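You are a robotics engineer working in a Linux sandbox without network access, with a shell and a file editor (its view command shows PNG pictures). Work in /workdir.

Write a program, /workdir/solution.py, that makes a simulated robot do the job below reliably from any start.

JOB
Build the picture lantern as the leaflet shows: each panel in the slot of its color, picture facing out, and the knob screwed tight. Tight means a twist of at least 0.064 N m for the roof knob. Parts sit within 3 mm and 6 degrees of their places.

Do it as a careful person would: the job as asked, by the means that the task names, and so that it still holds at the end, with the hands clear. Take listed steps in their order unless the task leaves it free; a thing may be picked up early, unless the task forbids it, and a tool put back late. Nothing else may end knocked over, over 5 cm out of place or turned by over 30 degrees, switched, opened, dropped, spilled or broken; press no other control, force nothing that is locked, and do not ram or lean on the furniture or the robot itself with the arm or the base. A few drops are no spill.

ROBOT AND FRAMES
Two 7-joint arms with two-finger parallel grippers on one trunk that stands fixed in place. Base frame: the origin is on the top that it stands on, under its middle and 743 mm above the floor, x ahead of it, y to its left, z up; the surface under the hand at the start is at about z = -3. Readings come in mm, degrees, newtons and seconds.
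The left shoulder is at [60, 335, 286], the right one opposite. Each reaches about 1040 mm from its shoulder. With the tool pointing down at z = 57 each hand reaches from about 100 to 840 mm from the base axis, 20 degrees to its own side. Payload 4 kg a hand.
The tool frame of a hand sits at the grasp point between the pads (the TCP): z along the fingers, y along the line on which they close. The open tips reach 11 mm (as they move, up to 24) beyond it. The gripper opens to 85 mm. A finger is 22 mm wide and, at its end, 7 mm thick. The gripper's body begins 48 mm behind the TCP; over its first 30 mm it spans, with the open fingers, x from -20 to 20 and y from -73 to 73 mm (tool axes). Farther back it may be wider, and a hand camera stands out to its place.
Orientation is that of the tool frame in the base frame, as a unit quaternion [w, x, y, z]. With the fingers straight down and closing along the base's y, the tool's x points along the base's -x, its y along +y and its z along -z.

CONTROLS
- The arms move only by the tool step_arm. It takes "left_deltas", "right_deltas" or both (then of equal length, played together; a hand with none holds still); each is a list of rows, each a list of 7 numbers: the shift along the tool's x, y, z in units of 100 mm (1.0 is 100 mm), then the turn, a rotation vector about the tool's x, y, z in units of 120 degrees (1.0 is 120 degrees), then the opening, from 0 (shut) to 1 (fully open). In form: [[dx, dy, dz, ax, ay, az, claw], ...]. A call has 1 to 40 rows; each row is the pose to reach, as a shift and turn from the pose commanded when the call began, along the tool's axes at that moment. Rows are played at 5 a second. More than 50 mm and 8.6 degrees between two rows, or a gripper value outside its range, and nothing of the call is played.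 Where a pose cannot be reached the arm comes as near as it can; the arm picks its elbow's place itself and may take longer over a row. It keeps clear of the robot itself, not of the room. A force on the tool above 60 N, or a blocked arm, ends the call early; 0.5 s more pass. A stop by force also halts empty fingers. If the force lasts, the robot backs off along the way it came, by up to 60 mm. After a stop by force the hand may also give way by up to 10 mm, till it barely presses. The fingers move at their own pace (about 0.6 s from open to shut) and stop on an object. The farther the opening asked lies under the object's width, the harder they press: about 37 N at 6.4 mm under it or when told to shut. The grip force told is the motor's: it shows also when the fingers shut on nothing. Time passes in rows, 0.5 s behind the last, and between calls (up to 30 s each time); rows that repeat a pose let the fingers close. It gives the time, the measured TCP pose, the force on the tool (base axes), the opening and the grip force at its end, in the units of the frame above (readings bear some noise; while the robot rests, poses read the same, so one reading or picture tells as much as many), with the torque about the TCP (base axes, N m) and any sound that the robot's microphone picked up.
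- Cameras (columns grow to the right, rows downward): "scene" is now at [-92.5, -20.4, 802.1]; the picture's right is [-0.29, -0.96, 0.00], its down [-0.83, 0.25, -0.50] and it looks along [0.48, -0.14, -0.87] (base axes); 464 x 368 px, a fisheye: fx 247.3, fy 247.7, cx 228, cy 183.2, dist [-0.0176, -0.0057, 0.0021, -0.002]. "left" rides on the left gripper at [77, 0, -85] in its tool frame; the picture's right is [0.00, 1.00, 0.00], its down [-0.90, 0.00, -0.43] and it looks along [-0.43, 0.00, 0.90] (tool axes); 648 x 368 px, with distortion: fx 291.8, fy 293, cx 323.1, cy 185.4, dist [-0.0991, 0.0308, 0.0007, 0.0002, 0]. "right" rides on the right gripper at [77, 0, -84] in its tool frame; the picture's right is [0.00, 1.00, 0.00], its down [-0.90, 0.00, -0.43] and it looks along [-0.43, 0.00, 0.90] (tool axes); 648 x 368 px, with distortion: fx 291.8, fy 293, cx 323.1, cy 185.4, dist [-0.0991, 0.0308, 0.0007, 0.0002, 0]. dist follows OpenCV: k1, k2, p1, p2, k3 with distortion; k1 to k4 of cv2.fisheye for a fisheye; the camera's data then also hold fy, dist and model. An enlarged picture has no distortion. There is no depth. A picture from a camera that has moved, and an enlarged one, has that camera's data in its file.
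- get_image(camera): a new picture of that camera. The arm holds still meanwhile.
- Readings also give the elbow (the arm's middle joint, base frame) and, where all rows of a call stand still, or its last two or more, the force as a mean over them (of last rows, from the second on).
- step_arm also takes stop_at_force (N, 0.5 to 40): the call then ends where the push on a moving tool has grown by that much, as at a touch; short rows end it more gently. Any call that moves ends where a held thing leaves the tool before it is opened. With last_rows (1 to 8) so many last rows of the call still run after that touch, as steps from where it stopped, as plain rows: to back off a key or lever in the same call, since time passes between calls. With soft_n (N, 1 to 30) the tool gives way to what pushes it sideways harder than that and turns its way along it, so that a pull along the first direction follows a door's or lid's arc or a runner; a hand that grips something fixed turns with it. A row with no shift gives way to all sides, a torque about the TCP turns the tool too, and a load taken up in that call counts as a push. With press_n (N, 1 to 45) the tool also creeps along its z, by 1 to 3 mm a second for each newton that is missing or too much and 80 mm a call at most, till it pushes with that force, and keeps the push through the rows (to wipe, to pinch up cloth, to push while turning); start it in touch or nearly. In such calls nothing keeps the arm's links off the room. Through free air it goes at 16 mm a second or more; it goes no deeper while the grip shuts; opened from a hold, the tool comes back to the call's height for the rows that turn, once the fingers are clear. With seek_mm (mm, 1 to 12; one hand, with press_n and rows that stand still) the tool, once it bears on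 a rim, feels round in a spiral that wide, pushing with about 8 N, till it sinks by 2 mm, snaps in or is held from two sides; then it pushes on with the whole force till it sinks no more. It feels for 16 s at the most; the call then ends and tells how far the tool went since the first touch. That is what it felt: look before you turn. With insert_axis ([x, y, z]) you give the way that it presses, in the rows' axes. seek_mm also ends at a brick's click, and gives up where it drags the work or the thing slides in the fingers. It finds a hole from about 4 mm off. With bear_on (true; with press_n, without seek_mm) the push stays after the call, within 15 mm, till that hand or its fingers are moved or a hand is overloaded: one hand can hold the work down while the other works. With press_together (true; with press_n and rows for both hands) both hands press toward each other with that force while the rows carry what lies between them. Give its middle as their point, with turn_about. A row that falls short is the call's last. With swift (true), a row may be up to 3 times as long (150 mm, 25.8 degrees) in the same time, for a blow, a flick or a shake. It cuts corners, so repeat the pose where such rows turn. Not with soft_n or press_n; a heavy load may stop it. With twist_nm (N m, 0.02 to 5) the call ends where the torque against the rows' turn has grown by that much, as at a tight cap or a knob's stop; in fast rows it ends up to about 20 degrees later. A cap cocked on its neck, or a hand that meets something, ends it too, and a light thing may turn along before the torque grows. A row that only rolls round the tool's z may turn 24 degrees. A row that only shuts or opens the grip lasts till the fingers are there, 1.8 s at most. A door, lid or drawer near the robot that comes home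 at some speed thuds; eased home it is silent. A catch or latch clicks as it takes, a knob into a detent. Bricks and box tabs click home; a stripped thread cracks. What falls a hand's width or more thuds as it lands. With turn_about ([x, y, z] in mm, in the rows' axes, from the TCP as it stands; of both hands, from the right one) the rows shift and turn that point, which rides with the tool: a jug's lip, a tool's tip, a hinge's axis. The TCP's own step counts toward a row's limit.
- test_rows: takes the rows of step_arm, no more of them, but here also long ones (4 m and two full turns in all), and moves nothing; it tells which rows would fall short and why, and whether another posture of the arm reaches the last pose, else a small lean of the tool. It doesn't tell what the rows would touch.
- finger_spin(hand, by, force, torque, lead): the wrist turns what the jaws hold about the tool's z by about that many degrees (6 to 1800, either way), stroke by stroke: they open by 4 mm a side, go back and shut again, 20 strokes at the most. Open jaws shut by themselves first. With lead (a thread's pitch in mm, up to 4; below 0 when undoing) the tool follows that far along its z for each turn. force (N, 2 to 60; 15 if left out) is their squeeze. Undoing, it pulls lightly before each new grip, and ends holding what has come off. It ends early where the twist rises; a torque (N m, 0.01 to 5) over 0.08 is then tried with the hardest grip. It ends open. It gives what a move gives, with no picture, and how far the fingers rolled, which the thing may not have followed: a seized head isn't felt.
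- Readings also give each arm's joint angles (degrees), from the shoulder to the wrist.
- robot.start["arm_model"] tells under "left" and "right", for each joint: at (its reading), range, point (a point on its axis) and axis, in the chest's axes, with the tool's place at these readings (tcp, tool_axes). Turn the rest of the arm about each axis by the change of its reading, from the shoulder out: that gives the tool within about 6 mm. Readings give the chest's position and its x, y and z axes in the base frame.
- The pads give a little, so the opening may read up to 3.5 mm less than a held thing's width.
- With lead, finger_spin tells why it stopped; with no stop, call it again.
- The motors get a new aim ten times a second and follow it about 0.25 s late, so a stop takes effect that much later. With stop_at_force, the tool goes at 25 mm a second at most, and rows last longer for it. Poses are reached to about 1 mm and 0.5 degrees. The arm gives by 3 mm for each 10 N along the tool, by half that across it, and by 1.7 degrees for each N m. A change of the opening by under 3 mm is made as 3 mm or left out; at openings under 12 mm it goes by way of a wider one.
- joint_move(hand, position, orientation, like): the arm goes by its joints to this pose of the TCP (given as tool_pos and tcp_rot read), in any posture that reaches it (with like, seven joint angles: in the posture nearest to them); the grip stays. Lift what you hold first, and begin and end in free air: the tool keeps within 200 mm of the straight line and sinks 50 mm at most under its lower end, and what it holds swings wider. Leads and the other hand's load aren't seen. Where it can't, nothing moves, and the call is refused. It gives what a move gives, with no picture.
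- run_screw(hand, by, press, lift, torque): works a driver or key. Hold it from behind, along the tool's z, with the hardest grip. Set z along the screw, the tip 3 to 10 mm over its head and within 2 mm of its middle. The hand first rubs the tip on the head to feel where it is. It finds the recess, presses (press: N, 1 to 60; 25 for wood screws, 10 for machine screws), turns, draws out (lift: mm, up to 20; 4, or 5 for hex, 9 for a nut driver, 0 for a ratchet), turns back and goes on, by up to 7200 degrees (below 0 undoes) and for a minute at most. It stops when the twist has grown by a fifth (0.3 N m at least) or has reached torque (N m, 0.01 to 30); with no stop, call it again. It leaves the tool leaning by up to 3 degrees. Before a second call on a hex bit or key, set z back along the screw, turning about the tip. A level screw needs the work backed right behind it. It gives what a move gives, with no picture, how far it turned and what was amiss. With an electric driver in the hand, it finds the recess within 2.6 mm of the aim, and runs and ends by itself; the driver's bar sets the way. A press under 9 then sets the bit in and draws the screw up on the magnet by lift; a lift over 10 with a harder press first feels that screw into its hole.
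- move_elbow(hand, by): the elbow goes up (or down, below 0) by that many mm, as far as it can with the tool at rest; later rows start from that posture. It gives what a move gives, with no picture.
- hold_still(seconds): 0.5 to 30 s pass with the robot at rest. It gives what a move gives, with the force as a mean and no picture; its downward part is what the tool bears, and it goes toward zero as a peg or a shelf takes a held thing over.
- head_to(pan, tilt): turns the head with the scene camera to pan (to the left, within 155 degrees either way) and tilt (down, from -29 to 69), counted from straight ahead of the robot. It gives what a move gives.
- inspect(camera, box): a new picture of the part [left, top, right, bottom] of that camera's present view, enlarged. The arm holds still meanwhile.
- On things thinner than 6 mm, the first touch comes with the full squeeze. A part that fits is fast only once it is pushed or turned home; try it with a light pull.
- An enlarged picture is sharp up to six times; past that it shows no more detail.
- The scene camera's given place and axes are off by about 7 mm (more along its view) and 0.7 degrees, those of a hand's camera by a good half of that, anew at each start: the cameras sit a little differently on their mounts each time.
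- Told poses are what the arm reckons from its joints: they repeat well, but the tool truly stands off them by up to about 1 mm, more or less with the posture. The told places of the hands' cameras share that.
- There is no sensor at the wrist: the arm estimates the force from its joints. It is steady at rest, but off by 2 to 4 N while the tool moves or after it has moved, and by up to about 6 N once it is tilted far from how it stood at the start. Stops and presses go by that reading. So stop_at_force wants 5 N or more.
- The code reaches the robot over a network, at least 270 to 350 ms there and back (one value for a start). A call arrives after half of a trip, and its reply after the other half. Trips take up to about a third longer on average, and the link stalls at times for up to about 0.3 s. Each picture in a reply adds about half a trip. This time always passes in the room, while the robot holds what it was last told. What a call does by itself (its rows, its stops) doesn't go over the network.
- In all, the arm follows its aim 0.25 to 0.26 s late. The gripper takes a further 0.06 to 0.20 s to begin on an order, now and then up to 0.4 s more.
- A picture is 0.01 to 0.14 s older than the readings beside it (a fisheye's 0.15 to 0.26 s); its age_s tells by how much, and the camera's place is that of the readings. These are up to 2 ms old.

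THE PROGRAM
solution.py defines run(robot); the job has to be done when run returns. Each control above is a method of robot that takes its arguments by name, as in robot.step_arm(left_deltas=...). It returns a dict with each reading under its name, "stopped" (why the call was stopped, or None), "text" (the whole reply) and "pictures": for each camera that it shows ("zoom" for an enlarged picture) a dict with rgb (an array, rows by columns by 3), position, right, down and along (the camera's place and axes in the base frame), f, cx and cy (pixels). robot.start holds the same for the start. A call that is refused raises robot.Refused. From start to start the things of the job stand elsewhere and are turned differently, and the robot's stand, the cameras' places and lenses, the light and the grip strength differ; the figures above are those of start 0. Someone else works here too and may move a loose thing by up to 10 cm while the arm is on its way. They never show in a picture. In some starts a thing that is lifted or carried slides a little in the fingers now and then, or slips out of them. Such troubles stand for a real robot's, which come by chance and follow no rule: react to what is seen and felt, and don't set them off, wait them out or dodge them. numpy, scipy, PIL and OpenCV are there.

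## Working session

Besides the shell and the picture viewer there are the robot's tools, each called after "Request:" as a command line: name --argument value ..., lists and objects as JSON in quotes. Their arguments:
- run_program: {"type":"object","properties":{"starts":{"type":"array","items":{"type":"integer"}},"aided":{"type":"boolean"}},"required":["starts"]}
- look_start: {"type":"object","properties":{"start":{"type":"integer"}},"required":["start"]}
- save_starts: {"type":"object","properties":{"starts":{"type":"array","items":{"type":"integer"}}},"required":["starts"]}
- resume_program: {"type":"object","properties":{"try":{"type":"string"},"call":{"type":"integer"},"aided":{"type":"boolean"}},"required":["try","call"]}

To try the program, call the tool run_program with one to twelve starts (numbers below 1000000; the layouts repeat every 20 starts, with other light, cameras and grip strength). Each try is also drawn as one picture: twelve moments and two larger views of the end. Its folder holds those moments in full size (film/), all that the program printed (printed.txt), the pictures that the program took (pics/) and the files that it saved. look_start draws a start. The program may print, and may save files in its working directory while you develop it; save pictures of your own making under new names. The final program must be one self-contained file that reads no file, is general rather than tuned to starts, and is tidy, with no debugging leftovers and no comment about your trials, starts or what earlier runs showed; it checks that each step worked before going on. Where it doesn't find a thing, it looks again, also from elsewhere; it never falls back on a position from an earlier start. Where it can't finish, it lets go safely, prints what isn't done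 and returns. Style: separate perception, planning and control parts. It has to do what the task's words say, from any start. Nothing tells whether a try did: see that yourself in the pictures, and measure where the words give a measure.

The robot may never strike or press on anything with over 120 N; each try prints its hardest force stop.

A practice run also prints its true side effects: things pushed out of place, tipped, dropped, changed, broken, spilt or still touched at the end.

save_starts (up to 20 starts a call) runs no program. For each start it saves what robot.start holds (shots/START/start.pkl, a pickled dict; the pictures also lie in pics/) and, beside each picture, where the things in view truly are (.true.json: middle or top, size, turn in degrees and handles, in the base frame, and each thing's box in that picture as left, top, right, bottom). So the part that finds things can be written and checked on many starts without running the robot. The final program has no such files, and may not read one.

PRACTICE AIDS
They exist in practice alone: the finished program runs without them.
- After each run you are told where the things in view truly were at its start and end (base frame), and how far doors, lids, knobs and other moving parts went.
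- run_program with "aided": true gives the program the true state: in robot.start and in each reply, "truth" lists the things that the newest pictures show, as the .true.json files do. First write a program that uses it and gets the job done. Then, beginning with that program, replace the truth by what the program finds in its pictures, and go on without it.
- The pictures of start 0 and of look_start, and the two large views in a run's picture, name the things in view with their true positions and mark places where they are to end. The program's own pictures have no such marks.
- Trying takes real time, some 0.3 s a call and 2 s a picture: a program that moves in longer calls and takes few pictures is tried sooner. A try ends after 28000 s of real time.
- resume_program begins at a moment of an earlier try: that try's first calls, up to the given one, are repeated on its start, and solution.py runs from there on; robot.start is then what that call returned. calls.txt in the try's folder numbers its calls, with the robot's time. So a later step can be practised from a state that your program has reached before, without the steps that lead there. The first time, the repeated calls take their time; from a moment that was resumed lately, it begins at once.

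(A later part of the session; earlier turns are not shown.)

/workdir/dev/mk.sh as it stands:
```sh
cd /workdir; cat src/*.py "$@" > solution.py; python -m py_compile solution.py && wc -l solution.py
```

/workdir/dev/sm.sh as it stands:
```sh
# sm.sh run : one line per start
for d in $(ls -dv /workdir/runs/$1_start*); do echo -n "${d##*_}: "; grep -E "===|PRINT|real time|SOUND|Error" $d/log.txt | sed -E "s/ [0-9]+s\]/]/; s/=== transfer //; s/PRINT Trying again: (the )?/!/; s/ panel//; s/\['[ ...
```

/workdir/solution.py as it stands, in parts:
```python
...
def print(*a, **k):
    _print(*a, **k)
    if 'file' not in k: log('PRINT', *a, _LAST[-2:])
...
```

Request:
run_program --starts '[67,68,70,71,72,73,74,75]'

```text
start 67: the program ran to its end; ended at 1083 s after 459 calls; force stops 0; side effects: none; picture: runs/034_start67/film.png
truly, at the start (base frame, mm): tulip panel middle [295.0, -87.0, 39.0], turned -85.0 degrees; sun panel middle [266.0, 227.0, 39.0], turned -85.0 degrees; leaf panel middle [275.0, 123.0, 39.0], turned -85.0 degrees; snowflake panel middle [304.0, -191.0, 39.0], turned -85.0 degrees; battery tea light middle [146.0, 237.0, 17.0], turned 53.0 degrees; lantern roof middle [104.0, -126.0, 25.0], turned 121.0 degrees; lantern leaflet middle [487.0, 41.0, 124.0], turned -90.0 degrees; folded yellow t-shirt middle [404.0, -415.0, 30.0], turned -83.0 degrees; folded yellow t-shirt middle [415.0, -421.0, 9.0], turned -86.0 degrees; shirts board middle [403.0, -418.0, -5.0], turned -85.0 degrees; lantern board middle [217.0, 12.0, 1.0], turned -85.0 degrees; lantern base middle [168.0, 7.0, 8.0], turned -85.0 degrees; yellow t-shirt middle [305.0, 459.0, 24.0], its own corners (two of the hem, then the upper outer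 ends) [[318.0, 394.0, -8.0], [309.0, 442.0, -8.0], [401.0, 502.0, -8.0], [238.0, 398.0, -8.0]], the middle of its top edge [311.0, 538.0, -7.0], 19% lying open
truly, at the end (base frame, mm): tulip panel middle [131.0, 3.0, 43.0], turned -85.0 degrees; sun panel middle [171.0, -29.0, 43.0], turned 5.0 degrees; leaf panel middle [204.0, 10.0, 43.0], turned 95.0 degrees; snowflake panel middle [164.0, 43.0, 43.0], turned -174.0 degrees; battery tea light middle [167.0, 6.0, 30.0], turned 128.0 degrees; lantern roof middle [166.0, 6.0, 100.0], turned 95.0 degrees; roof knob middle [166.0, 6.0, 131.0], turned -10.0 degrees; folded yellow t-shirt middle [404.0, -415.0, 30.0], turned -83.0 degrees; folded yellow t-shirt middle [415.0, -421.0, 9.0], turned -86.0 degrees; yellow t-shirt middle [305.0, 459.0, 24.0], its own corners (two of the hem, then the upper outer ends) [[318.0, 394.0, -8.0], [309.0, 442.0, -8.0], [401.0, 502.0, -8.0], [238.0, 398.0, -8.0]], the middle of its top edge [311.0, 538.0, -7.0], 19% lying open; shirts board middle [403.0, -418.0, -5.0], turned -85.0 degrees

start 68: the program ran to its end; ended at 1041 s after 452 calls; force stops 0; side effects: none; picture: runs/034_start68/film.png
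truly, at the start (base frame, mm): tulip panel middle [319.0, -59.0, 43.0], turned -88.0 degrees; sun panel middle [307.0, 256.0, 43.0], turned -88.0 degrees; leaf panel middle [311.0, 151.0, 43.0], turned -88.0 degrees; snowflake panel middle [322.0, -164.0, 43.0], turned -88.0 degrees; battery tea light middle [226.0, 209.0, 22.0], turned 142.0 degrees; lantern roof middle [151.0, -111.0, 30.0], turned 104.0 degrees; roof knob middle [198.0, -243.0, 7.0], turned 95.0 degrees; lantern leaflet middle [506.0, 22.0, 128.0], turned -89.0 degrees; yellow t-shirt middle [359.0, 485.0, 29.0], its own corners (two of the hem, then the upper outer ends) [[368.0, 420.0, -3.0], [362.0, 468.0, -3.0], [458.0, 522.0, -4.0], [289.0, 428.0, -3.0]], the middle of its top edge [369.0, 564.0, -3.0], 19% lying open; folded yellow t-shirt middle [409.0, -393.0, 35.0], turned -87.0 degrees; folded yellow t-shirt middle [420.0, -400.0, 13.0], turned -89.0 degrees; shirts board middle [408.0, -396.0, -1.0], turned -88.0 degrees; lantern board middle [247.0, 43.0, 5.0], turned -88.0 degrees
truly, at the end (base frame, mm): tulip panel middle [159.0, 41.0, 47.0], turned -88.0 degrees; sun panel middle [198.0, 4.0, 47.0], turned 2.0 degrees; leaf panel middle [234.0, 43.0, 47.0], turned 92.0 degrees; battery tea light middle [197.0, 42.0, 35.0], turned 164.0 degrees; lantern roof middle [196.0, 42.0, 105.0], turned 92.0 degrees; roof knob middle [196.0, 42.0, 136.0], turned 93.0 degrees; folded yellow t-shirt middle [409.0, -393.0, 35.0], turned -87.0 degrees; yellow t-shirt middle [359.0, 485.0, 29.0], its own corners (two of the hem, then the upper outer ends) [[368.0, 420.0, -3.0], [362.0, 468.0, -3.0], [458.0, 522.0, -4.0], [289.0, 428.0, -3.0]], the middle of its top edge [369.0, 564.0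, -3.0], 19% lying open; folded yellow t-shirt middle [420.0, -400.0, 13.0], turned -89.0 degrees; shirts board middle [408.0, -396.0, -1.0], turned -88.0 degrees

start 70: the program ran to its end; ended at 1298 s after 585 calls; force stops 0; side effects: none; picture: runs/034_start70/film.png
truly, at the start (base frame, mm): tulip panel middle [380.0, -69.0, 46.0], turned -93.0 degrees; sun panel middle [395.0, 245.0, 46.0], turned -93.0 degrees; leaf panel middle [390.0, 140.0, 46.0], turned -93.0 degrees; snowflake panel middle [375.0, -174.0, 46.0], turned -93.0 degrees; battery tea light middle [192.0, 164.0, 22.0], turned -58.0 degrees; lantern roof middle [166.0, -243.0, 30.0], turned -84.0 degrees; roof knob middle [138.0, -54.0, 10.0], turned 100.0 degrees; lantern leaflet middle [613.0, 46.0, 131.0], turned -95.0 degrees; lantern board middle [317.0, 39.0, 8.0], turned -93.0 degrees; folded yellow t-shirt middle [443.0, -409.0, 38.0], turned -91.0 degrees; lantern base middle [267.0, 41.0, 15.0], turned -93.0 degrees; folded yellow t-shirt middle [453.0, -417.0, 16.0], turned -94.0 degrees; shirts board middle [441.0, -413.0, 2.0], turned -93.0 degrees; yellow t-shirt middle [466.0, 469.0, 32.0], its own corners (two of the hem, then the upper outer ends) [[470.0, 404.0, 0.0], [467.0, 452.0, 0.0], [567.0, 498.0, -1.0], [391.0, 419.0, 0.0]], the middle of its top edge [483.0, 547.0, 0.0], 19% lying open
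truly, at the end (base frame, mm): tulip panel middle [230.0, 44.0, 50.0], turned -94.0 degrees; sun panel middle [265.0, 4.0, 50.0], turned -4.0 degrees; leaf panel middle [305.0, 39.0, 50.0], turned 86.0 degrees; snowflake panel middle [270.0, 78.0, 50.0], turned 176.0 degrees; lantern roof middle [267.0, 41.0, 108.0], turned 176.0 degrees; roof knob middle [267.0, 41.0, 139.0], turned 86.0 degrees; folded yellow t-shirt middle [442.0, -408.0, 38.0], turned -91.0 degrees; yellow t-shirt middle [466.0, 469.0, 32.0], its own corners (two of the hem, then the upper outer ends) [[470.0, 404.0, 0.0], [467.0, 452.0, 0.0], [567.0, 498.0, -1.0], [391.0, 419.0, 0.0]], the middle of its top edge [483.0, 547.0, 0.0], 19% lying open; folded yellow t-shirt middle [453.0, -418.0, 16.0], turned -94.0 degrees; shirts board middle [441.0, -413.0, 2.0], turned -93.0 degrees
Trying again: the blue panel slipped out of the fingers.
Trying again: the blue panel slipped out of the fingers.
Trying again: the roof slipped out of the fingers.
Trying again: the roof has moved.

start 71: the program ran to its end; ended at 999 s after 446 calls; force stops 0; side effects: none; picture: runs/034_start71/film.png
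truly, at the start (base frame, mm): tulip panel middle [402.0, -126.0, 45.0], turned -84.0 degrees; sun panel middle [371.0, 188.0, 45.0], turned -84.0 degrees; leaf panel middle [381.0, 83.0, 45.0], turned -84.0 degrees; snowflake panel middle [413.0, -230.0, 45.0], turned -84.0 degrees; battery tea light middle [217.0, 165.0, 23.0], turned -48.0 degrees; lantern roof middle [293.0, -167.0, 31.0], turned -84.0 degrees; roof knob middle [227.0, -322.0, 9.0], turned 124.0 degrees; lantern leaflet middle [589.0, 53.0, 129.0], turned -88.0 degrees; lantern board middle [324.0, -28.0, 7.0], turned -84.0 degrees; lantern base middle [274.0, -33.0, 14.0], turned -84.0 degrees; yellow t-shirt middle [409.0, 419.0, 30.0], its own corners (two of the hem, then the upper outer ends) [[421.0, 355.0, -2.0], [412.0, 403.0, -2.0], [504.0, 463.0, -2.0], [341.0, 358.0, -2.0]], the middle of its top edge [414.0, 499.0, -2.0], 19% lying open; folded yellow t-shirt middle [514.0, -453.0, 36.0], turned -83.0 degrees; folded yellow t-shirt middle [525.0, -460.0, 15.0], turned -86.0 degrees; shirts board middle [513.0, -457.0, 1.0], turned -84.0 degrees
truly, at the end (base frame, mm): tulip panel middle [237.0, -36.0, 49.0], turned -85.0 degrees; sun panel middle [277.0, -71.0, 49.0], turned 5.0 degrees; leaf panel middle [312.0, -30.0, 49.0], turned 95.0 degrees; lantern roof middle [274.0, -34.0, 106.0], turned -85.0 degrees; roof knob middle [274.0, -34.0, 137.0], turned 140.0 degrees; yellow t-shirt middle [409.0, 419.0, 30.0], its own corners (two of the hem, then the upper outer ends) [[421.0, 355.0, -2.0], [412.0, 403.0, -2.0], [504.0, 463.0, -2.0], [341.0, 358.0, -2.0]], the middle of its top edge [414.0, 499.0, -2.0], 19% lying open; folded yellow t-shirt middle [514.0, -453.0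, 36.0], turned -83.0 degrees; folded yellow t-shirt middle [525.0, -460.0, 15.0], turned -86.0 degrees; shirts board middle [513.0, -457.0, 1.0], turned -84.0 degrees

start 72: the program ran to its end; ended at 987 s after 454 calls; force stops 0; side effects: none; picture: runs/034_start72/film.png
truly, at the start (base frame, mm): tulip panel middle [331.0, -117.0, 39.0], turned -88.0 degrees; sun panel middle [320.0, 198.0, 39.0], turned -88.0 degrees; leaf panel middle [324.0, 93.0, 39.0], turned -88.0 degrees; snowflake panel middle [335.0, -222.0, 39.0], turned -88.0 degrees; battery tea light middle [217.0, 219.0, 18.0], turned 159.0 degrees; lantern roof middle [146.0, -135.0, 26.0], turned -2.0 degrees; roof knob middle [238.0, -248.0, 11.0], turned -88.0 degrees; lantern leaflet middle [533.0, 22.0, 124.0], turned -93.0 degrees; yellow t-shirt middle [373.0, 427.0, 24.0], its own corners (two of the hem, then the upper outer ends) [[382.0, 362.0, -8.0], [375.0, 410.0, -8.0], [471.0, 464.0, -8.0], [302.0, 370.0, -8.0]], the middle of its top edge [383.0, 506.0, -7.0], 19% lying open; folded yellow t-shirt middle [421.0, -451.0, 30.0], turned -87.0 degrees; folded yellow t-shirt middle [432.0, -458.0, 9.0], turned -89.0 degrees; shirts board middle [420.0, -454.0, -5.0], turned -88.0 degrees; lantern board middle [259.0, -15.0, 1.0], turned -88.0 degrees; lantern base middle [209.0, -16.0, 8.0], turned -88.0 degrees
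truly, at the end (base frame, mm): tulip panel middle [174.0, -17.0, 43.0], turned -89.0 degrees; sun panel middle [210.0, -54.0, 43.0], turned 1.0 degrees; leaf panel middle [247.0, -16.0, 43.0], turned 91.0 degrees; battery tea light middle [209.0, -16.0, 31.0], turned 121.0 degrees; lantern roof middle [210.0, -17.0, 101.0], turned 1.0 degrees; roof knob middle [210.0, -17.0, 131.0], turned -104.0 degrees; folded yellow t-shirt middle [421.0, -451.0, 30.0], turned -87.0 degrees; yellow t-shirt middle [373.0, 427.0, 24.0], its own corners (two of the hem, then the upper outer ends) [[382.0, 362.0, -8.0], [375.0, 410.0, -8.0], [471.0, 464.0, -8.0], [302.0, 370.0, -8.0]], the middle of its top edge [383.0, 506.0, -7.0], 19% lying open; folded yellow t-shirt middle [432.0, -458.0, 9.0], turned -89.0 degrees; shirts board middle [420.0, -454.0, -5.0], turned -88.0 degrees

start 73: the program ran to its end; ended at 1001 s after 444 calls; force stops 0; side effects: none; picture: runs/034_start73/film.png
truly, at the start (base frame, mm): tulip panel middle [387.0, -153.0, 41.0], turned -94.0 degrees; sun panel middle [407.0, 161.0, 41.0], turned -94.0 degrees; leaf panel middle [400.0, 57.0, 41.0], turned -94.0 degrees; snowflake panel middle [380.0, -258.0, 41.0], turned -94.0 degrees; battery tea light middle [286.0, 209.0, 19.0], turned -119.0 degrees; lantern roof middle [289.0, -166.0, 27.0], turned 43.0 degrees; lantern leaflet middle [579.0, -87.0, 126.0], turned -89.0 degrees; folded yellow t-shirt middle [442.0, -494.0, 32.0], turned -93.0 degrees; lantern board middle [326.0, -44.0, 3.0], turned -94.0 degrees; yellow t-shirt middle [483.0, 384.0, 26.0], its own corners (two of the hem, then the upper outer ends) [[485.0, 318.0, -6.0], [484.0, 367.0, -6.0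], [585.0, 411.0, -6.0], [407.0, 335.0, -6.0]], the middle of its top edge [501.0, 461.0, -5.0], 19% lying open; lantern base middle [276.0, -40.0, 10.0], turned -94.0 degrees; folded yellow t-shirt middle [453.0, -502.0, 11.0], turned -95.0 degrees; shirts board middle [441.0, -497.0, -3.0], turned -94.0 degrees
truly, at the end (base frame, mm): tulip panel middle [238.0, -37.0, 45.0], turned -95.0 degrees; sun panel middle [273.0, -78.0, 45.0], turned -5.0 degrees; leaf panel middle [313.0, -43.0, 45.0], turned 85.0 degrees; snowflake panel middle [279.0, -3.0, 45.0], turned 175.0 degrees; battery tea light middle [276.0, -40.0, 32.0], turned -152.0 degrees; lantern roof middle [275.0, -41.0, 102.0], turned 85.0 degrees; roof knob middle [275.0, -41.0, 133.0], turned 176.0 degrees; folded yellow t-shirt middle [442.0, -494.0, 32.0], turned -93.0 degrees; yellow t-shirt middle [483.0, 384.0, 26.0], its own corners (two of the hem, then the upper outer ends) [[485.0, 318.0, -6.0], [484.0, 367.0, -6.0], [585.0, 411.0, -6.0], [407.0, 335.0, -6.0]], the middle of its top edge [501.0, 461.0, -5.0], 19% lying open; folded yellow t-shirt middle [453.0, -502.0, 11.0], turned -95.0 degrees; shirts board middle [441.0, -497.0, -3.0], turned -94.0 degrees

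start 74: the program ran to its end; ended at 1053 s after 468 calls; force stops 0; side effects: none; picture: runs/034_start74/film.png
truly, at the start (base frame, mm): tulip panel middle [385.0, -115.0, 47.0], turned -86.0 degrees; sun panel middle [361.0, 199.0, 47.0], turned -86.0 degrees; leaf panel middle [369.0, 95.0, 47.0], turned -86.0 degrees; snowflake panel middle [393.0, -220.0, 47.0], turned -86.0 degrees; battery tea light middle [230.0, 184.0, 25.0], turned 104.0 degrees; lantern roof middle [289.0, -185.0, 33.0], turned -72.0 degrees; roof knob middle [162.0, -147.0, 11.0], turned 170.0 degrees; lantern leaflet middle [567.0, 92.0, 131.0], turned -79.0 degrees; folded yellow t-shirt middle [489.0, -445.0, 38.0], turned -84.0 degrees; folded yellow t-shirt middle [501.0, -451.0, 17.0], turned -87.0 degrees; shirts board middle [488.0, -448.0, 3.0], turned -86.0 degrees; lantern board middle [309.0, -15.0, 9.0], turned -86.0 degrees; lantern base middle [260.0, -19.0, 16.0], turned -86.0 degrees; yellow t-shirt middle [404.0, 430.0, 32.0], its own corners (two of the hem, then the upper outer ends) [[415.0, 366.0, 0.0], [407.0, 413.0, 0.0], [501.0, 472.0, 0.0], [336.0, 371.0, 0.0]], the middle of its top edge [411.0, 510.0, 0.0], 19% lying open
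truly, at the end (base frame, mm): tulip panel middle [221.0, -22.0, 51.0], turned -86.0 degrees; sun panel middle [262.0, -57.0, 51.0], turned 4.0 degrees; leaf panel middle [296.0, -17.0, 51.0], turned 94.0 degrees; snowflake panel middle [256.0, 17.0, 51.0], turned -176.0 degrees; lantern roof middle [258.0, -20.0, 108.0], turned -86.0 degrees; roof knob middle [258.0, -20.0, 139.0], turned -147.0 degrees; yellow t-shirt middle [404.0, 430.0, 32.0], its own corners (two of the hem, then the upper outer ends) [[415.0, 366.0, 0.0], [407.0, 413.0, 0.0], [501.0, 472.0, 0.0], [336.0, 371.0, 0.0]], the middle of its top edge [411.0, 510.0, 0.0], 19% lying open; folded yellow t-shirt middle [489.0, -445.0, 38.0], turned -84.0 degrees; folded yellow t-shirt middle [501.0, -451.0, 17.0], turned -87.0 degrees; shirts board middle [488.0, -448.0, 3.0], turned -86.0 degrees

start 75: the program ran to its end; ended at 1032 s after 460 calls; force stops 0; side effects: none; picture: runs/034_start75/film.png
truly, at the start (base frame, mm): tulip panel middle [390.0, -114.0, 44.0], turned -87.0 degrees; sun panel middle [372.0, 201.0, 44.0], turned -87.0 degrees; leaf panel middle [378.0, 96.0, 44.0], turned -87.0 degrees; snowflake panel middle [396.0, -219.0, 44.0], turned -87.0 degrees; battery tea light middle [208.0, 148.0, 23.0], turned -37.0 degrees; lantern roof middle [299.0, -147.0, 31.0], turned -102.0 degrees; roof knob middle [256.0, -276.0, 16.0], turned -91.0 degrees; lantern board middle [316.0, -13.0, 6.0], turned -87.0 degrees; lantern leaflet middle [598.0, -82.0, 129.0], turned -85.0 degrees; lantern base middle [266.0, -16.0, 13.0], turned -87.0 degrees; yellow t-shirt middle [419.0, 431.0, 30.0], its own corners (two of the hem, then the upper outer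 ends) [[430.0, 366.0, -2.0], [422.0, 414.0, -2.0], [517.0, 470.0, -3.0], [350.0, 373.0, -2.0]], the middle of its top edge [428.0, 510.0, -2.0], 19% lying open; folded yellow t-shirt middle [487.0, -446.0, 36.0], turned -85.0 degrees; folded yellow t-shirt middle [498.0, -453.0, 14.0], turned -88.0 degrees; shirts board middle [486.0, -449.0, 0.0], turned -87.0 degrees
truly, at the end (base frame, mm): tulip panel middle [228.0, -18.0, 48.0], turned -88.0 degrees; sun panel middle [268.0, -53.0, 48.0], turned 2.0 degrees; leaf panel middle [303.0, -14.0, 48.0], turned 92.0 degrees; snowflake panel middle [265.0, 22.0, 48.0], turned -178.0 degrees; lantern roof middle [266.0, -16.0, 106.0], turned -177.0 degrees; roof knob middle [266.0, -16.0, 137.0], turned -117.0 degrees; yellow t-shirt middle [419.0, 431.0, 30.0], its own corners (two of the hem, then the upper outer ends) [[430.0, 366.0, -2.0], [422.0, 414.0, -2.0], [517.0, 470.0, -3.0], [350.0, 373.0, -2.0]], the middle of its top edge [428.0, 510.0, -2.0], 19% lying open; folded yellow t-shirt middle [487.0, -446.0, 36.0], turned -85.0 degrees; folded yellow t-shirt middle [498.0, -453.0, 14.0], turned -88.0 degrees; shirts board middle [486.0, -449.0, 0.0], turned -87.0 degrees
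Trying again: the roof has moved.
```

```bash
cd /workdir && sh dev/sm.sh 034 2>&1 | head -80
```

```text
start67: [73]tea light [118]orange [158]blue [196]yellow [237]green [276]roof [312]knob [459]real time 1813 cpu 168 

start68: [67]tea light [109]orange [149]blue [194]yellow [233]green [270]roof [308]knob [452]real time 1784 cpu 175 

start70: [69]tea light [118]orange [160]blue [171]!blue slipped out of the fingers.  [187]blue [200]!blue slipped out of the fingers.  [211]blue [251]blue [294]yellow [331]green [366]roof [378]!roof slipped out of the fingers.  [385]roof [394]!roof has moved.  [401]roof [436]knob [585]real time 2094 cpu 235 

start71: [68]tea light [108]orange [155]blue [190]yellow [225]green [267]roof [304]knob [446]real time 1684 cpu 173 

start72: [73]tea light [117]orange [159]blue [198]yellow [235]green [272]roof [308]knob [454]real time 1762 cpu 181 

start73: [66]tea light [112]orange [155]blue [193]yellow [230]green [268]roof [301]knob [444]real time 1702 cpu 171 

start74: [64]tea light [104]orange [146]blue [188]yellow [222]green [259]roof [295]knob [315]roof [326]knob [468]real time 1814 cpu 181 

start75: [68]tea light [108]orange [149]blue [186]yellow [220]green [259]roof [268]!roof has moved.  [280]roof [315]knob [460]real time 1785 cpu 178 
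```

```bash
cd /workdir && sh dev/mk.sh && wc solution.py && python -c "import ast;ast.parse(open('solution.py').read());print('ok')" && grep -n -i -E "debug|log\(|open\(|truth|start [0-9]|trial|earlier run|imwrite|pickle|TODO|print\(" solution.py; awk 'length>120' solution.py | wc -l; diff <(cat dev/final_a.py) solution.py | head -150
```

```text
1732 solution.py
 1732  9863 83808 solution.py
ok
1574:                print(f"Trying again: {trouble}.")
1718:            print(f"Lowering the {part.name} where it is: {trouble}.")
1728:        print(f"Stopped: {trouble}. Not done: {', '.join(part.name for part in builder.pending)}.")
1732:        print(f"The hands could not be parked: {trouble}.")
0
543a544,550
> def fit_in_view(shape, pose, view, others):
>     """Where one view shows a body of known pose; the camera's place may be off by a few mm."""
>     starts = [pose] + [shift(*view.pose[:3, :3] @ offset) @ pose for offset in ring(2.5, 0, 5)]
>     fits = (fit_edges(shape, start, [view], others, 2, (1, 1, 1, 0.1, 0.1, 0.2)) for start in starts)
>     return max(fits, key=attrgetter("support"))
> 
> 
924c931,932
< AIMS = [(0, 0), (1, 0), (-1, 0), (0, 1), (0, -1), (1.8, 0), (-1.8, 0)]  # tried in turn while a part sticks on a rim
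---
> # Offsets that are tried in turn while a part sticks on a rim.
> AIMS = [(0, 0), (1, 0), (-1, 0), (0, 1), (0, -1), (1.8, 0), (-1.8, 0), (0, 2.2), (0, -2.2)]
1265c1273
<         """Goes up, by its joints into the usual posture, and down to the parking place."""
---
>         """Goes up, by its joints into the usual posture if it can, and down to the parking place."""
1268,1269c1276,1281
<         self.call("joint_move", hand=self.side, position=goal[:3, 3].tolist(), like=self.model.posture(goal).tolist(),
<                   orientation=np.roll(Rotation.from_matrix(goal[:3, :3]).as_quat(), 1).tolist())
---
>         try:
>             self.call("joint_move", hand=self.side, like=self.model.posture(goal).tolist(),
>                       position=goal[:3, 3].tolist(),
>                       orientation=np.roll(Rotation.from_matrix(goal[:3, :3]).as_quat(), 1).tolist())
>         except Trouble:
>             self.move([goal], pace=25)
1515c1527
<         fits = [fit_edges(holder.shape, pose, [view], others, 2, (1, 1, 1, 0.1, 0.1, 0.2)) for view in views]
---
>         fits = [fit_in_view(holder.shape, pose, view, others) for view in views]
1652c1664
<         for count in range(24):
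---
>         for count in range(30):
```

```bash
cd /workdir && cat dev/sm.sh dev/lg.sh; cat runs/034_start74/printed.txt | tail -20; sh dev/lg.sh 034 74 285 335 | cut -c1-200 | head -80
```

```text
# sm.sh run : one line per start
for d in $(ls -dv /workdir/runs/$1_start*); do echo -n "${d##*_}: "; grep -E "===|PRINT|real time|SOUND|Error" $d/log.txt | sed -E "s/ [0-9]+s\]/]/; s/=== transfer //; s/PRINT Trying again: (the )?/!/; s/ panel//; s/\['[0-9].*//; s/ +/ /g; s/\] /]/; s/SOUND heard: /~/" | cut -c1-60 | tr '\n' ' ' | cut -c1-${2:-700}; echo; done
# lg.sh run start from to [pattern to drop]
awk -v a=$3 -v b=$4 '{n=substr($1,2)+0; if ($0 !~ /^\[/ || (n>=a && n<=b)) print}' /workdir/runs/$1_start$2/log.txt | grep -vE "${5:-recognise}" | sed -E "s/ +/ /g; s/\[ /[/g; s/ \]/]/g; s/'//g; s/ tilt 0.0//; s/ [0-9]+s\]/]/" | cut -c1-190
[286] measure roof [0.01 -0.47 0.23 -0.01 0.06 0.23] [0.67/0.98, 0.72/0.82] base [258.7 -19.5 7.6] yaw 4.3 
[287] opening 37 37.2 [259.1 -21.4 136.8] [-0.6, -1.1, -2.1]
[291] measure roof [-0.02 -0.42 0.2 0.16 0.12 0.17] [0.65/0.97, 0.73/0.95] base [258.6 -19.3 7.6] yaw 4.4 
[292] travel right [408. -465. 306.] lean 0 [-8 10 16 96 -3 75 24]
[293] travel left [410. 465. 306.] lean 0 [-4 10 21 97 -4 74 25]
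[294] follow_base [258.1 -19.8 7.6] yaw 4.3 0.80/1.00 
[295] === transfer knob
[298] travel left [261. -201. 195.] lean 17 [64 51 1 49 -11 93 -34]
[300] travel left [43. -159. 195.] lean 17 [86 36 -26 83 31 74 53]
[301] examine knob [163.2 -135. 10.9] yaw 169.3 tilt 89.1 0.93/0.94 
[301] plan left final False c12.0 w 25.5 47.5 pitch 75 leans 14 51 to base [250.4 -216.8 14.7] yaw -175.2 tilt 24.0
[302] travel left [159. -160. 84.] lean 14 [76 49 -9 77 12 69 11]
[303] confirm [163.3 -135.5 11.5] yaw 169.4 tilt 88.5 0.80/0.85 
[305] opening 16 25.5 [161.6 -147.1 31.5] [0.0, -1.0, 1.7]
[306] guide 1 short [0.52 -0.32 0.83 0.13 0.09 0.01] F [0.1 -1.2 -0.5] w 25.5
[307] travel left [243. -206. 56.] lean 51 [104 52 31 128 -8 -40 -30]
[308] guide 1 short [0.6 0.01 0.38 -0. 0.05 0.02] F [0.7 -1.2 -0.8] w 25.5
[309] opening 36 36.9 [242.7 -206.4 31.5] [0.5, -0.9, -1.6]
[312] travel left [410. 465. 306.] lean 0 [-6 10 18 96 -3 74 25]
[313] follow_base [258.1 -19.8 7.6] yaw 4.3 0.81/1.00 
[314] MOVED? knob 0.43/0.54 
[315] locate knob [253.3 -218.9 9.1] yaw -97.4 tilt 36.3
[315] === transfer roof
[317] travel right [372. -6. 288.] lean 17 [40 30 1 71 -9 92 -32]
[319] travel right [224. 90. 288.] lean 17 [63 32 -21 70 18 94 24]
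[320] examine roof [257.9 -19.6 82.2] yaw 4.4 tilt 0.3 0.84/0.97 
[322] measure roof [-0.22 -0.35 0.32 0.1 0.09 0.01] [0.75/0.99, 0.82/0.98] base [258.3 -19.3 7.6] yaw 4.4 
[324] travel right [408. -465. 306.] lean 0 [-9 10 14 96 -2 74 24]
[325] follow_base [258.1 -19.8 7.6] yaw 4.3 0.82/1.00 
[326] === transfer knob
[328] travel left [362. -197. 198.] lean 17 [54 53 4 46 -18 90 -59]
[330] travel left [226. -289. 218.] lean 5 [74 56 -9 34 10 95 28]
[331] examine knob [248.9 -215.5 6.5] yaw 32.3 tilt 0.6 0.96/0.91 
[331] plan left final True c1.3 w 25.5 47.5 pitch 0 leans 1 0 to roof [258. -20.2 128.3] yaw 19.3 tilt 0.1
[332] travel left [250. -216. 88.] lean 1 [68 48 -5 74 4 58 2]
[333] confirm [249.3 -215.9 7.8] yaw 32.0 tilt 0.5 0.86/0.86 
[335] opening 16 25.2 [249.1 -215.6 33.7] [-0.6, -0.3, 0.9]
```

```bash
cd /workdir && sed -n 1290,1732p solution.py
```

```text
    def release(self):
        self.set_opening(self.width + 11)
        self.back_off()

    def is_loaded(self):
        """Whether the fingers press on something; fingers that are still on their way tell nothing yet."""
        for _ in range(3):
            if self.width < self.opening + 2:
                break
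            if self.reading[f"{self.side}_grip_force"] > 5 and "left the tool" not in str(self.reading.get("stopped")):
                return True
            self.set_opening(self.opening)
        return False

    def screw(self):
        """Turns the knob on by one stroke and lets go of it. Returns whether the full twist was reached."""
        stopped = self.call("finger_spin", hand=self.side, by=120, lead=THREAD_PITCH, torque=KNOB_TORQUE)
        self.opening = 38.0
        return "torque asked" in str(stopped)


# ======================================================================================
# The job: looking
# ======================================================================================

class Lookout:
    """Finds and measures things, moving the cameras as needed."""

    def __init__(self, robot, arms, bench):
        self.arms, self.bench = arms, bench
        robot.head_to(pan=0, tilt=66)
        self.head = Camera(robot, "scene", robot.get_image(camera="scene")["pictures"]["scene"])

    @property
    def level(self):
        """The height of the board's top."""
        return 0.0 if self.bench.base.pose is None else self.bench.base.pose[2, 3]

    def other(self, arm):
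        return next(other for other in self.arms.values() if other is not arm)

    def surroundings(self, arm, *without):
        bench = self.bench
        bodies = bench.standing() if bench.base.pose is None else bench.obstacles(*without) + bench.verge
        return [self.other(arm).body] + bodies

    def send(self, arm, tool):
        arm.travel(tool, self.surroundings(arm), self.level + HEADROOM)

    def park(self, *arms):
        for arm in arms or sorted(self.arms.values(), key=lambda arm: gap(arm.tool, arm.model.parked)[0]):
            if not arm.parked:
                with suppress(Trouble):
                    self.send(arm, arm.model.parked)
            if not arm.parked or arm.elbow_swing > 75:
                arm.untangle()

    def aim(self, arm, subject, points, wish, partner=None):
        """Brings a hand's camera to bear on points of the subject; returns whether it got there."""
        screens = self.bench.standing(subject) + [self.other(arm).body]
        arm.opening = 85.0
        tools = plan_viewpoints(arm.model, arm.camera.mount, points, screens, self.surroundings(arm), wish, partner)
        for tool in itertools.islice(tools, 3):
            try:
                self.send(arm, tool)
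                return True
            except Trouble:
                self.park(arm)
        return False

    def overviews(self, part):
        """Views of the table with the points to search round: from the head, and then from the hands."""
        grid = np.array(list(itertools.product((50, 220, 390), (85, 255, 425), [self.level + 15])))
        yield [(self.head.look(np.array([230, 230 * side, self.level]), 270), grid * [1, side, 1])
               for side in (1, -1)], self.head
        for x, y in itertools.product((250, 80, 400, -60), (-170, 170, -440, 440)):
            arm, centre = self.arms["left" if y > 0 else "right"], np.array([x, y, self.level + 15])
            self.park(self.other(arm))
            if self.aim(arm, part, centre + ring(80, 0, 8), (heading(centre - arm.model.shoulder), 65, 420)):
                yield [(arm.camera.look(centre, 190), centre + ring(115, 0, 4))], arm.camera

    def candidates(self, part, most_tilt=180):
        """Sightings of a part: near where it was last seen, then anywhere on the table."""
        def closer_look(camera, point):
            if view := camera.look(point, part.shape.radius + 30):
                sighting = recognise(part, view, point, self.bench.standing(part), most_tilt)
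                if sighting.match > 0.42:
                    yield sighting

        if part.pose is not None:
            yield from (sighting for sighting in closer_look(self.head, part.middle) if sighting.merit > 0.6)
        for views, camera in self.overviews(part):
            matches = [match for view, points in views for point in points
                       for match in search(part, view, point, 95, most_tilt)]
            spots = []
            for _, pose in sorted(matches, key=lambda match: -match[0] * self.likelihood(part, match[1])):
                middle = apply(pose, part.shape.middle)
                if all(norm(middle - spot) > part.shape.radius + 10 for spot in spots):
                    spots.append(middle)
            found = [sighting for spot in spots[:4] for sighting in closer_look(camera, spot)]
            yield from sorted(found, key=lambda sighting: -sighting.merit * self.likelihood(part, sighting.pose))

    def likelihood(self, part, pose):
        """Lower for a pose in which the part would share its room with something else."""
        def depth(bodies):
            return max(-shape.distance(apply(inv(place) @ pose, [part.shape.middle]))[0] for shape, place in bodies)

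        if part is self.bench.base:
            return 1.0
        return 0.75 if depth(self.bench.standing(part)) > 0 or depth(self.bench.verge) > 30 else 1.0

    def find_base(self):
        """Finds the base and the board, and learns from them how the cameras really sit."""
        bench, base = self.bench, self.bench.base
        sighting = next(self.candidates(base, most_tilt=15), None)
        if sighting is None:
            raise Trouble("the base was not found")
        base.pose = levelled(sighting.pose)
        self.park()
        view = self.head.look(base.middle, 300)
        fits = [(fit_edges(FIXTURES, base.pose @ side, [view], [(STAND, np.eye(4))], 8, (5, 5, 10, 1, 1, 1)), side)
                for side in SIDES]
        board, bench.board_turn = max(fits, key=lambda pair: pair[0].support)
        for arm in self.arms.values():
            pairs = []
            for aside, elevation in ((-90, 88), (-80, 42), (0, 65), (80, 42), (90, 88)):
                azimuth = heading(base.middle - arm.model.shoulder) + aside * arm.model.mirror
                if self.aim(arm, base, apply(base.pose, ring(45, BASE_TOP, 8)), (azimuth, elevation, 280)):
                    hand_view = arm.camera.look(base.middle, 80)
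                    sighting = recognise(base, hand_view, base.middle, [], most_tilt=15)
                    if sighting.edges > 0.7:
                        pairs.append((hand_view.told, sighting.pose))
            if len(pairs) < 3:
                raise Trouble(f"the {arm.side} camera did not see the base well")
            arm.camera.correction, base.pose = calibrate(pairs)
            self.park(arm)
        self.head.correction = inv(view.told) @ bench.board @ inv(board.pose) @ view.told

    def take_stock(self, loose):
        """Notes where the base and the loose parts are now."""
        self.park()
        self.follow_base([part for part in self.bench.parts if part not in loose])
        for part in loose:
            if part.pose is None or self.has_moved(part):
                part.pose = self.locate(part)
                self.park()

    def follow_base(self, riders):
        """Takes note if the base has shifted, with the board and the parts that ride on it."""
        base = self.bench.base
        view = self.head.look(base.middle, 100)
        near = best_fit(base, [base.pose], [view], self.bench.standing(base), doubt=(8, 8, 0.01, 0.01, 0.01, 4))
        if near.edges < 0.55:
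            far = (sighting for sighting in self.candidates(base, most_tilt=15) if sighting.match > 0.55)
            near = next(far, near)
            self.park()
        if near.edges >= 0.55:
            change = levelled(placed(near.pose, np.r_[near.pose[:2, 3], self.level])) @ inv(base.pose)
            for part in [base, *riders]:
                part.pose = change @ (part.seat.pose if part.pose is None else part.pose)

    def has_moved(self, part):
        """Whether the head sees that the part is no longer where it was."""
        view, others = self.head.look(part.middle, part.shape.radius + 30), self.bench.standing(part)
        if view is None or not unhidden(part.middle[None], view.eye, others).all():
            return False
        return best_fit(part, [part.pose], [view], others, doubt=(2, 2, 2, 3, 3, 3), retries=2).match < 0.5

    def locate(self, part):
        """The part's rough pose, or None."""
        sighting = self.look_in_racks(part) if part.shape is PANEL else None
        sighting = sighting or next(self.candidates(part), None)
        return sighting and sighting.pose

    def look_in_racks(self, panel):
        views = [self.head.look(apply(self.bench.board, [120, y, 40]), 100) for y in (-160, 160)]
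        starts = [rack.pose @ shift(z=5) @ turn(y=degrees) @ shift(z=-5)
                  for rack in self.bench.racks() for degrees in (-6, 0, 4)]
        sighting = best_fit(panel, starts, views, self.bench.standing(panel), doubt=(2, 2, 1, 1, 6, 1))
        return sighting if sighting.match > 0.55 and sighting.paint > 0.6 else None

    def examine(self, part):
        """Measures a loose part where it was last seen, or else where it turns up; a poor match counts only late."""
        known = [] if part.pose is None else [part.pose]
        for rank, pose in enumerate(itertools.chain(known, (sighting.pose for sighting in self.candidates(part)))):
            part.pose = pose
            self.park()
            if self.look_from_two_sides(part) > max(0.55 - rank / 60, 0.45):
                return
            self.park()
        part.pose = None
        raise Trouble(f"the {part.name} was not found")

    def look_from_two_sides(self, part):
        """Refines a part's rough pose; returns the merit of the result."""
        middle, others = part.middle, self.bench.standing(part)
        overhead = [view for view in [self.head.look(middle, part.shape.radius + 30)] if view]
        arm = min(self.arms.values(), key=lambda arm: arm.model.awkwardness(middle))
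        views, starts = [], [part.pose]
        for aside in (50, -50):
            azimuth = heading(middle - arm.model.shoulder) + aside * arm.model.mirror
            if self.aim(arm, part, middle + ring(10, 0, 6), (azimuth, 48, 320), views[0].eye if views else None):
                views.append(arm.camera.look(middle, part.shape.radius + 25))
                starts.append(recognise(part, views[-1], middle, others).pose)
        if len(views + overhead) < 2:
            return 0.0
        if part.shape is PANEL:
            starts += [start @ shift(z=80) @ turn(x=180) for start in starts]
        sighting = best_fit(part, starts, (views + overhead)[:2], others, slack=0.2, retries=20, by="merit")
        part.pose = right_way_round(part, sighting.pose, views + overhead, others)
        return sighting.merit

    def confirm(self, arm, part):
        """A last look from the hand that is about to take the part."""
        view = arm.camera.look(part.middle, part.shape.radius + 10)
        if view is not None:
            others = self.bench.standing(part) + [arm.body]
            sighting = best_fit(part, [part.pose], [view], others, doubt=(1, 1, 1, 0.5, 0.5, 0.5), retries=4)
            if sighting.edges < 0.45:
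                raise Trouble(f"the {part.name} has moved")
            part.pose = sighting.pose

    def measure(self, part, holder, tool=None):
        """Fits a part and its holder in the same views, so that the errors of the cameras' places cancel.

        tool: the pose of the hand that has the part between its fingers; without it, the part is thought seated.
        """
        corners = np.vstack([apply(thing.pose, thing.shape.corners) for thing in (part, holder)])
        centre = (corners.min(axis=0) + corners.max(axis=0)) / 2
        radius = 0.9 * norm(corners - centre, axis=1).max()
        near = [arm.camera for arm in self.arms.values() if norm(arm.camera.pose[:3, 3] - centre) < 480]
        views = [view for camera in [self.head, *near] if (view := camera.look(centre, radius))]
        hands = [arm.body for arm in self.arms.values()]
        others = self.bench.standing(holder) + hands
        doubt = (6, 6, 1 if holder.seat else 0.01, 0.05, 0.05, 3)
        pose = levelled(best_fit(holder, [holder.pose], views, others, doubt=doubt, slack=0.4, retries=4).pose)
        fits = [fit_in_view(holder.shape, pose, view, others) for view in views]
        if all(fit.support < 0.55 for fit in fits):
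            raise Trouble(f"the {holder.name} is not where it was")
        holder.pose = pose
        for view, fit in zip(views, fits):
            if fit.support > 0.55:
                view.pose = holder.pose @ inv(fit.pose) @ view.pose
        starts, doubt = seated_guesses(part) if tool is None else held_guesses(part, tool)
        others = self.bench.standing(part) + hands
        sighting = best_fit(part, starts, views, others, doubt=doubt)
        if sighting.edges < 0.45:
            raise Trouble(f"the {part.name} is not where it should be")
        part.pose = right_way_round(part, sighting.pose, views, others) if tool is None else sighting.pose


# ======================================================================================
# The job: building
# ======================================================================================

class Builder:
    """Fits the parts one after another, and goes on only when a part is seen to sit right."""

    def __init__(self, robot):
        self.robot, self.bench = robot, Bench()
        self.arms = {side: Arm(robot, side) for side in HANDS}
        self.lookout = Lookout(robot, self.arms, self.bench)
        self.pending = list(self.bench.parts)
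        self.failures = []

    def build(self):
        self.lookout.park()
        self.lookout.find_base()
        while self.pending:
            self.install(self.pending[0])
            self.pending.pop(0)
            self.failures.clear()

    def install(self, part):
        """Moves a part on, grip by grip, until it is seated; a mishap with the knob may have unseated the roof."""
        for attempt in range(16):
            try:
                if attempt and part is self.bench.knob:
                    self.install(self.bench.roof)
                self.lookout.take_stock(self.pending)
                if self.transfer(part):
                    return
            except Trouble as trouble:
                print(f"Trying again: {trouble}.")
                self.let_go(part)
        raise Trouble(f"the {part.name} could not be fitted")

    def transfer(self, part):
        """Takes a part to its seat or to a place on the way there; returns whether it is seated."""
        bench, lookout = self.bench, self.lookout
        lookout.examine(part)
        if part.seat.misfit(part)[0] < 5 and part is not bench.knob and self.is_seated(part):
            return True
        models = {side: arm.model for side, arm in self.arms.items()}
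        plan = TransferPlanner(part, bench, models, grips_of(part), self.failures).plan()
        if plan is None:
            raise Trouble(f"no hand can get at the {part.name}")
        arm, place = self.arms[plan.side], plan.place
        self.failures.append((plan.side, part.pose @ plan.grip.tool))
        lookout.park(lookout.other(arm))
        self.pick(arm, part, plan.grip)
        if place.final and part is bench.knob:
            self.deliver(arm, part, Place(place.holder, place.offset @ shift(z=THREAD_LENGTH), 1))
            self.tighten(arm)
        else:
            self.deliver(arm, part, place)
        arm.release()
        if place.final and not self.is_seated(part):
            raise Trouble(f"the {part.name} does not sit right")
        self.failures.pop()
        return place.final

    def is_seated(self, part):
        """Whether the part is seen to sit in its holder, and that holder in its own."""
        holder = part.seat.holder
        self.lookout.measure(part, holder)
        return part.seat.holds(part) and (holder.seat is None or self.is_seated(holder))

    def pick(self, arm, part, grip):
        arm.opening, standoff = grip.opening, part.pose @ grip.tool @ shift(z=-STANDOFF)
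        try:
            self.lookout.send(arm, standoff)
        except NoWay:
            self.lookout.park(arm)
            self.lookout.send(arm, standoff)
        self.lookout.confirm(arm, part)
        if arm.feel_to(part.pose @ grip.tool) > 4:
            raise Trouble(f"the {arm.side} hand met something on its way to the {part.name}")
        arm.set_opening(grip.width - 10)
        if not arm.is_loaded() or abs(arm.width - grip.width) > 3.5:
            arm.set_opening(grip.opening)
            raise Trouble(f"the {arm.side} hand did not get hold of the {part.name}")
        part.pose = arm.tool @ inv(grip.tool)

    def deliver(self, arm, part, place):
        """Brings the held part over a place, and puts it in or down there."""
        beside, _, turned = place.misfit(part)
        if beside > 3 or turned > 10:
            self.carry(arm, part, place)
        if place.depth:
            self.insert(arm, part, place)
        else:
            self.guide(arm, part, [shift(z=-3) @ place.pose], pace=4, stop_at_force=6)

    def guide(self, arm, part, poses, **options):
        """Leads the held part through the poses."""
        hold = inv(part.pose) @ arm.tool
        arm.follow([pose @ hold for pose in poses], **options)
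        self.keep_track(arm, part, hold)

    def keep_track(self, arm, part, hold):
        """Notes where the held part is after a move, or where it fell."""
        part.pose = arm.tool @ inv(hold)
        if not arm.is_loaded():
            part.pose = fallen(part, self.bench)
            raise Trouble(f"the {part.name} slipped out of the fingers")

    def carry(self, arm, part, place):
        self.guide(arm, part, [lifted(part.pose)], pace=9)
        hold, over = inv(part.pose) @ arm.tool, hovering(part, place)
        load = [(part.shape, inv(over @ hold) @ shift(z=-slide) @ over) for slide in (0, part.slide / 2)]
        try:
            arm.travel(over @ hold, self.lookout.surroundings(arm, part), self.lookout.level, load)
        finally:
            self.keep_track(arm, part, hold)

    def insert(self, arm, part, place):
        """Lines the held part up with its place under the eyes of all cameras, and eases it in."""
        watcher = self.lookout.other(arm)
        points = apply(place.pose @ shift(z=place.depth + 3), np.vstack(list(part.paint.values())))
        self.lookout.aim(watcher, part, points, (80 * watcher.model.mirror, 38, 380), arm.camera.pose[:3, 3])
        aims = itertools.cycle(place.moved(shift(*offset)) for offset in AIMS)
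        aim = next(aims)
        for count in range(30):
            self.lookout.measure(part, place.holder, arm.tool)
            if place.holds(part):
                return
            beside, above, turned = aim.misfit(part)
            start, *way = way_in(aim.facing(part))
            if above < place.depth + 1:
                self.guide(arm, part, [shift(z=place.depth + 5 - above) @ part.pose], pace=4)
            elif beside > 0.8 + count / 40 or turned > max(1.5, 70 / part.shape.radius) or above > place.depth + 6:
                self.guide(arm, part, [shift(z=5) @ start, start], pace=5, stop_at_force=8)
            else:
                self.guide(arm, part, way, pace=2, stop_at_force=6)
                aim = next(aims)
        raise Trouble(f"the {part.name} did not go in")

    def tighten(self, arm):
        """Screws the knob down until it has taken the full twist twice, and then turns the roof square again."""
        knob, roof = self.bench.knob, self.bench.roof
        roll, twists = heading(-arm.tool[:3, 0]), 0
        for stroke in range(30):
            twists = twists + 1 if arm.screw() else 0
            self.lookout.measure(knob, roof, arm.tool)
            over = shift(*apply(knob.pose, (finger_reach(25) + 3.5) * UP))
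            arm.move([over @ turn(z=roll + back) @ DOWN for back in (-45, 60)])
            if twists == 2 or knob.seat.misfit(knob)[1] > max(THREAD_LENGTH + 1 - stroke * THREAD_PITCH / 4, 2):
                break
        if twists < 2 or not knob.seat.holds(knob):
            raise Trouble("the knob does not run down its thread")
        arm.set_opening(15)
        for _ in range(3):
            self.lookout.measure(roof, self.bench.base, arm.tool)
            if max(roof.seat.misfit(roof)) < 1.2:
                break
            self.guide(arm, roof, [roof.seat.facing(roof).pose] * 2, stop_at_force=8)

    def let_go(self, part):
        """After a mishap: puts down what a hand still holds, and draws the hands back."""
        for arm in self.arms.values():
            if arm.is_loaded() and not (part is self.bench.knob and max(part.seat.misfit(part)) < THREAD_LENGTH + 2):
                self.set_aside(arm, part)
            if arm.is_loaded():
                arm.release()
            elif arm.tool[2, 3] < self.lookout.level + HEADROOM - 5:
                arm.back_off()

    def set_aside(self, arm, part):
        """Puts the held part in a free place, or else lowers it until it touches."""
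        try:
            self.lookout.park(self.lookout.other(arm))
            grip = Grip(inv(part.pose) @ arm.tool, arm.width, arm.width, 0)
            if plan := TransferPlanner(part, self.bench, {arm.side: arm.model}, [grip]).plan(first_stage=1):
                self.deliver(arm, part, plan.place)
                return
        except Trouble as trouble:
            print(f"Lowering the {part.name} where it is: {trouble}.")
        if arm.is_loaded():
            arm.follow([placed(arm.tool, np.r_[arm.tool[:2, 3], self.lookout.level])], pace=5, stop_at_force=6)


def run(robot):
    builder = Builder(robot)
    try:
        builder.build()
    except Trouble as trouble:
        print(f"Stopped: {trouble}. Not done: {', '.join(part.name for part in builder.pending)}.")
    try:
        builder.lookout.park()
    except Trouble as trouble:
        print(f"The hands could not be parked: {trouble}.")
```

```bash
cd /workdir && cp solution.py dev/final_b.py && md5sum solution.py
```

```text
67ed8b65f0e6919f00bf8ed67c733b43  solution.py
```

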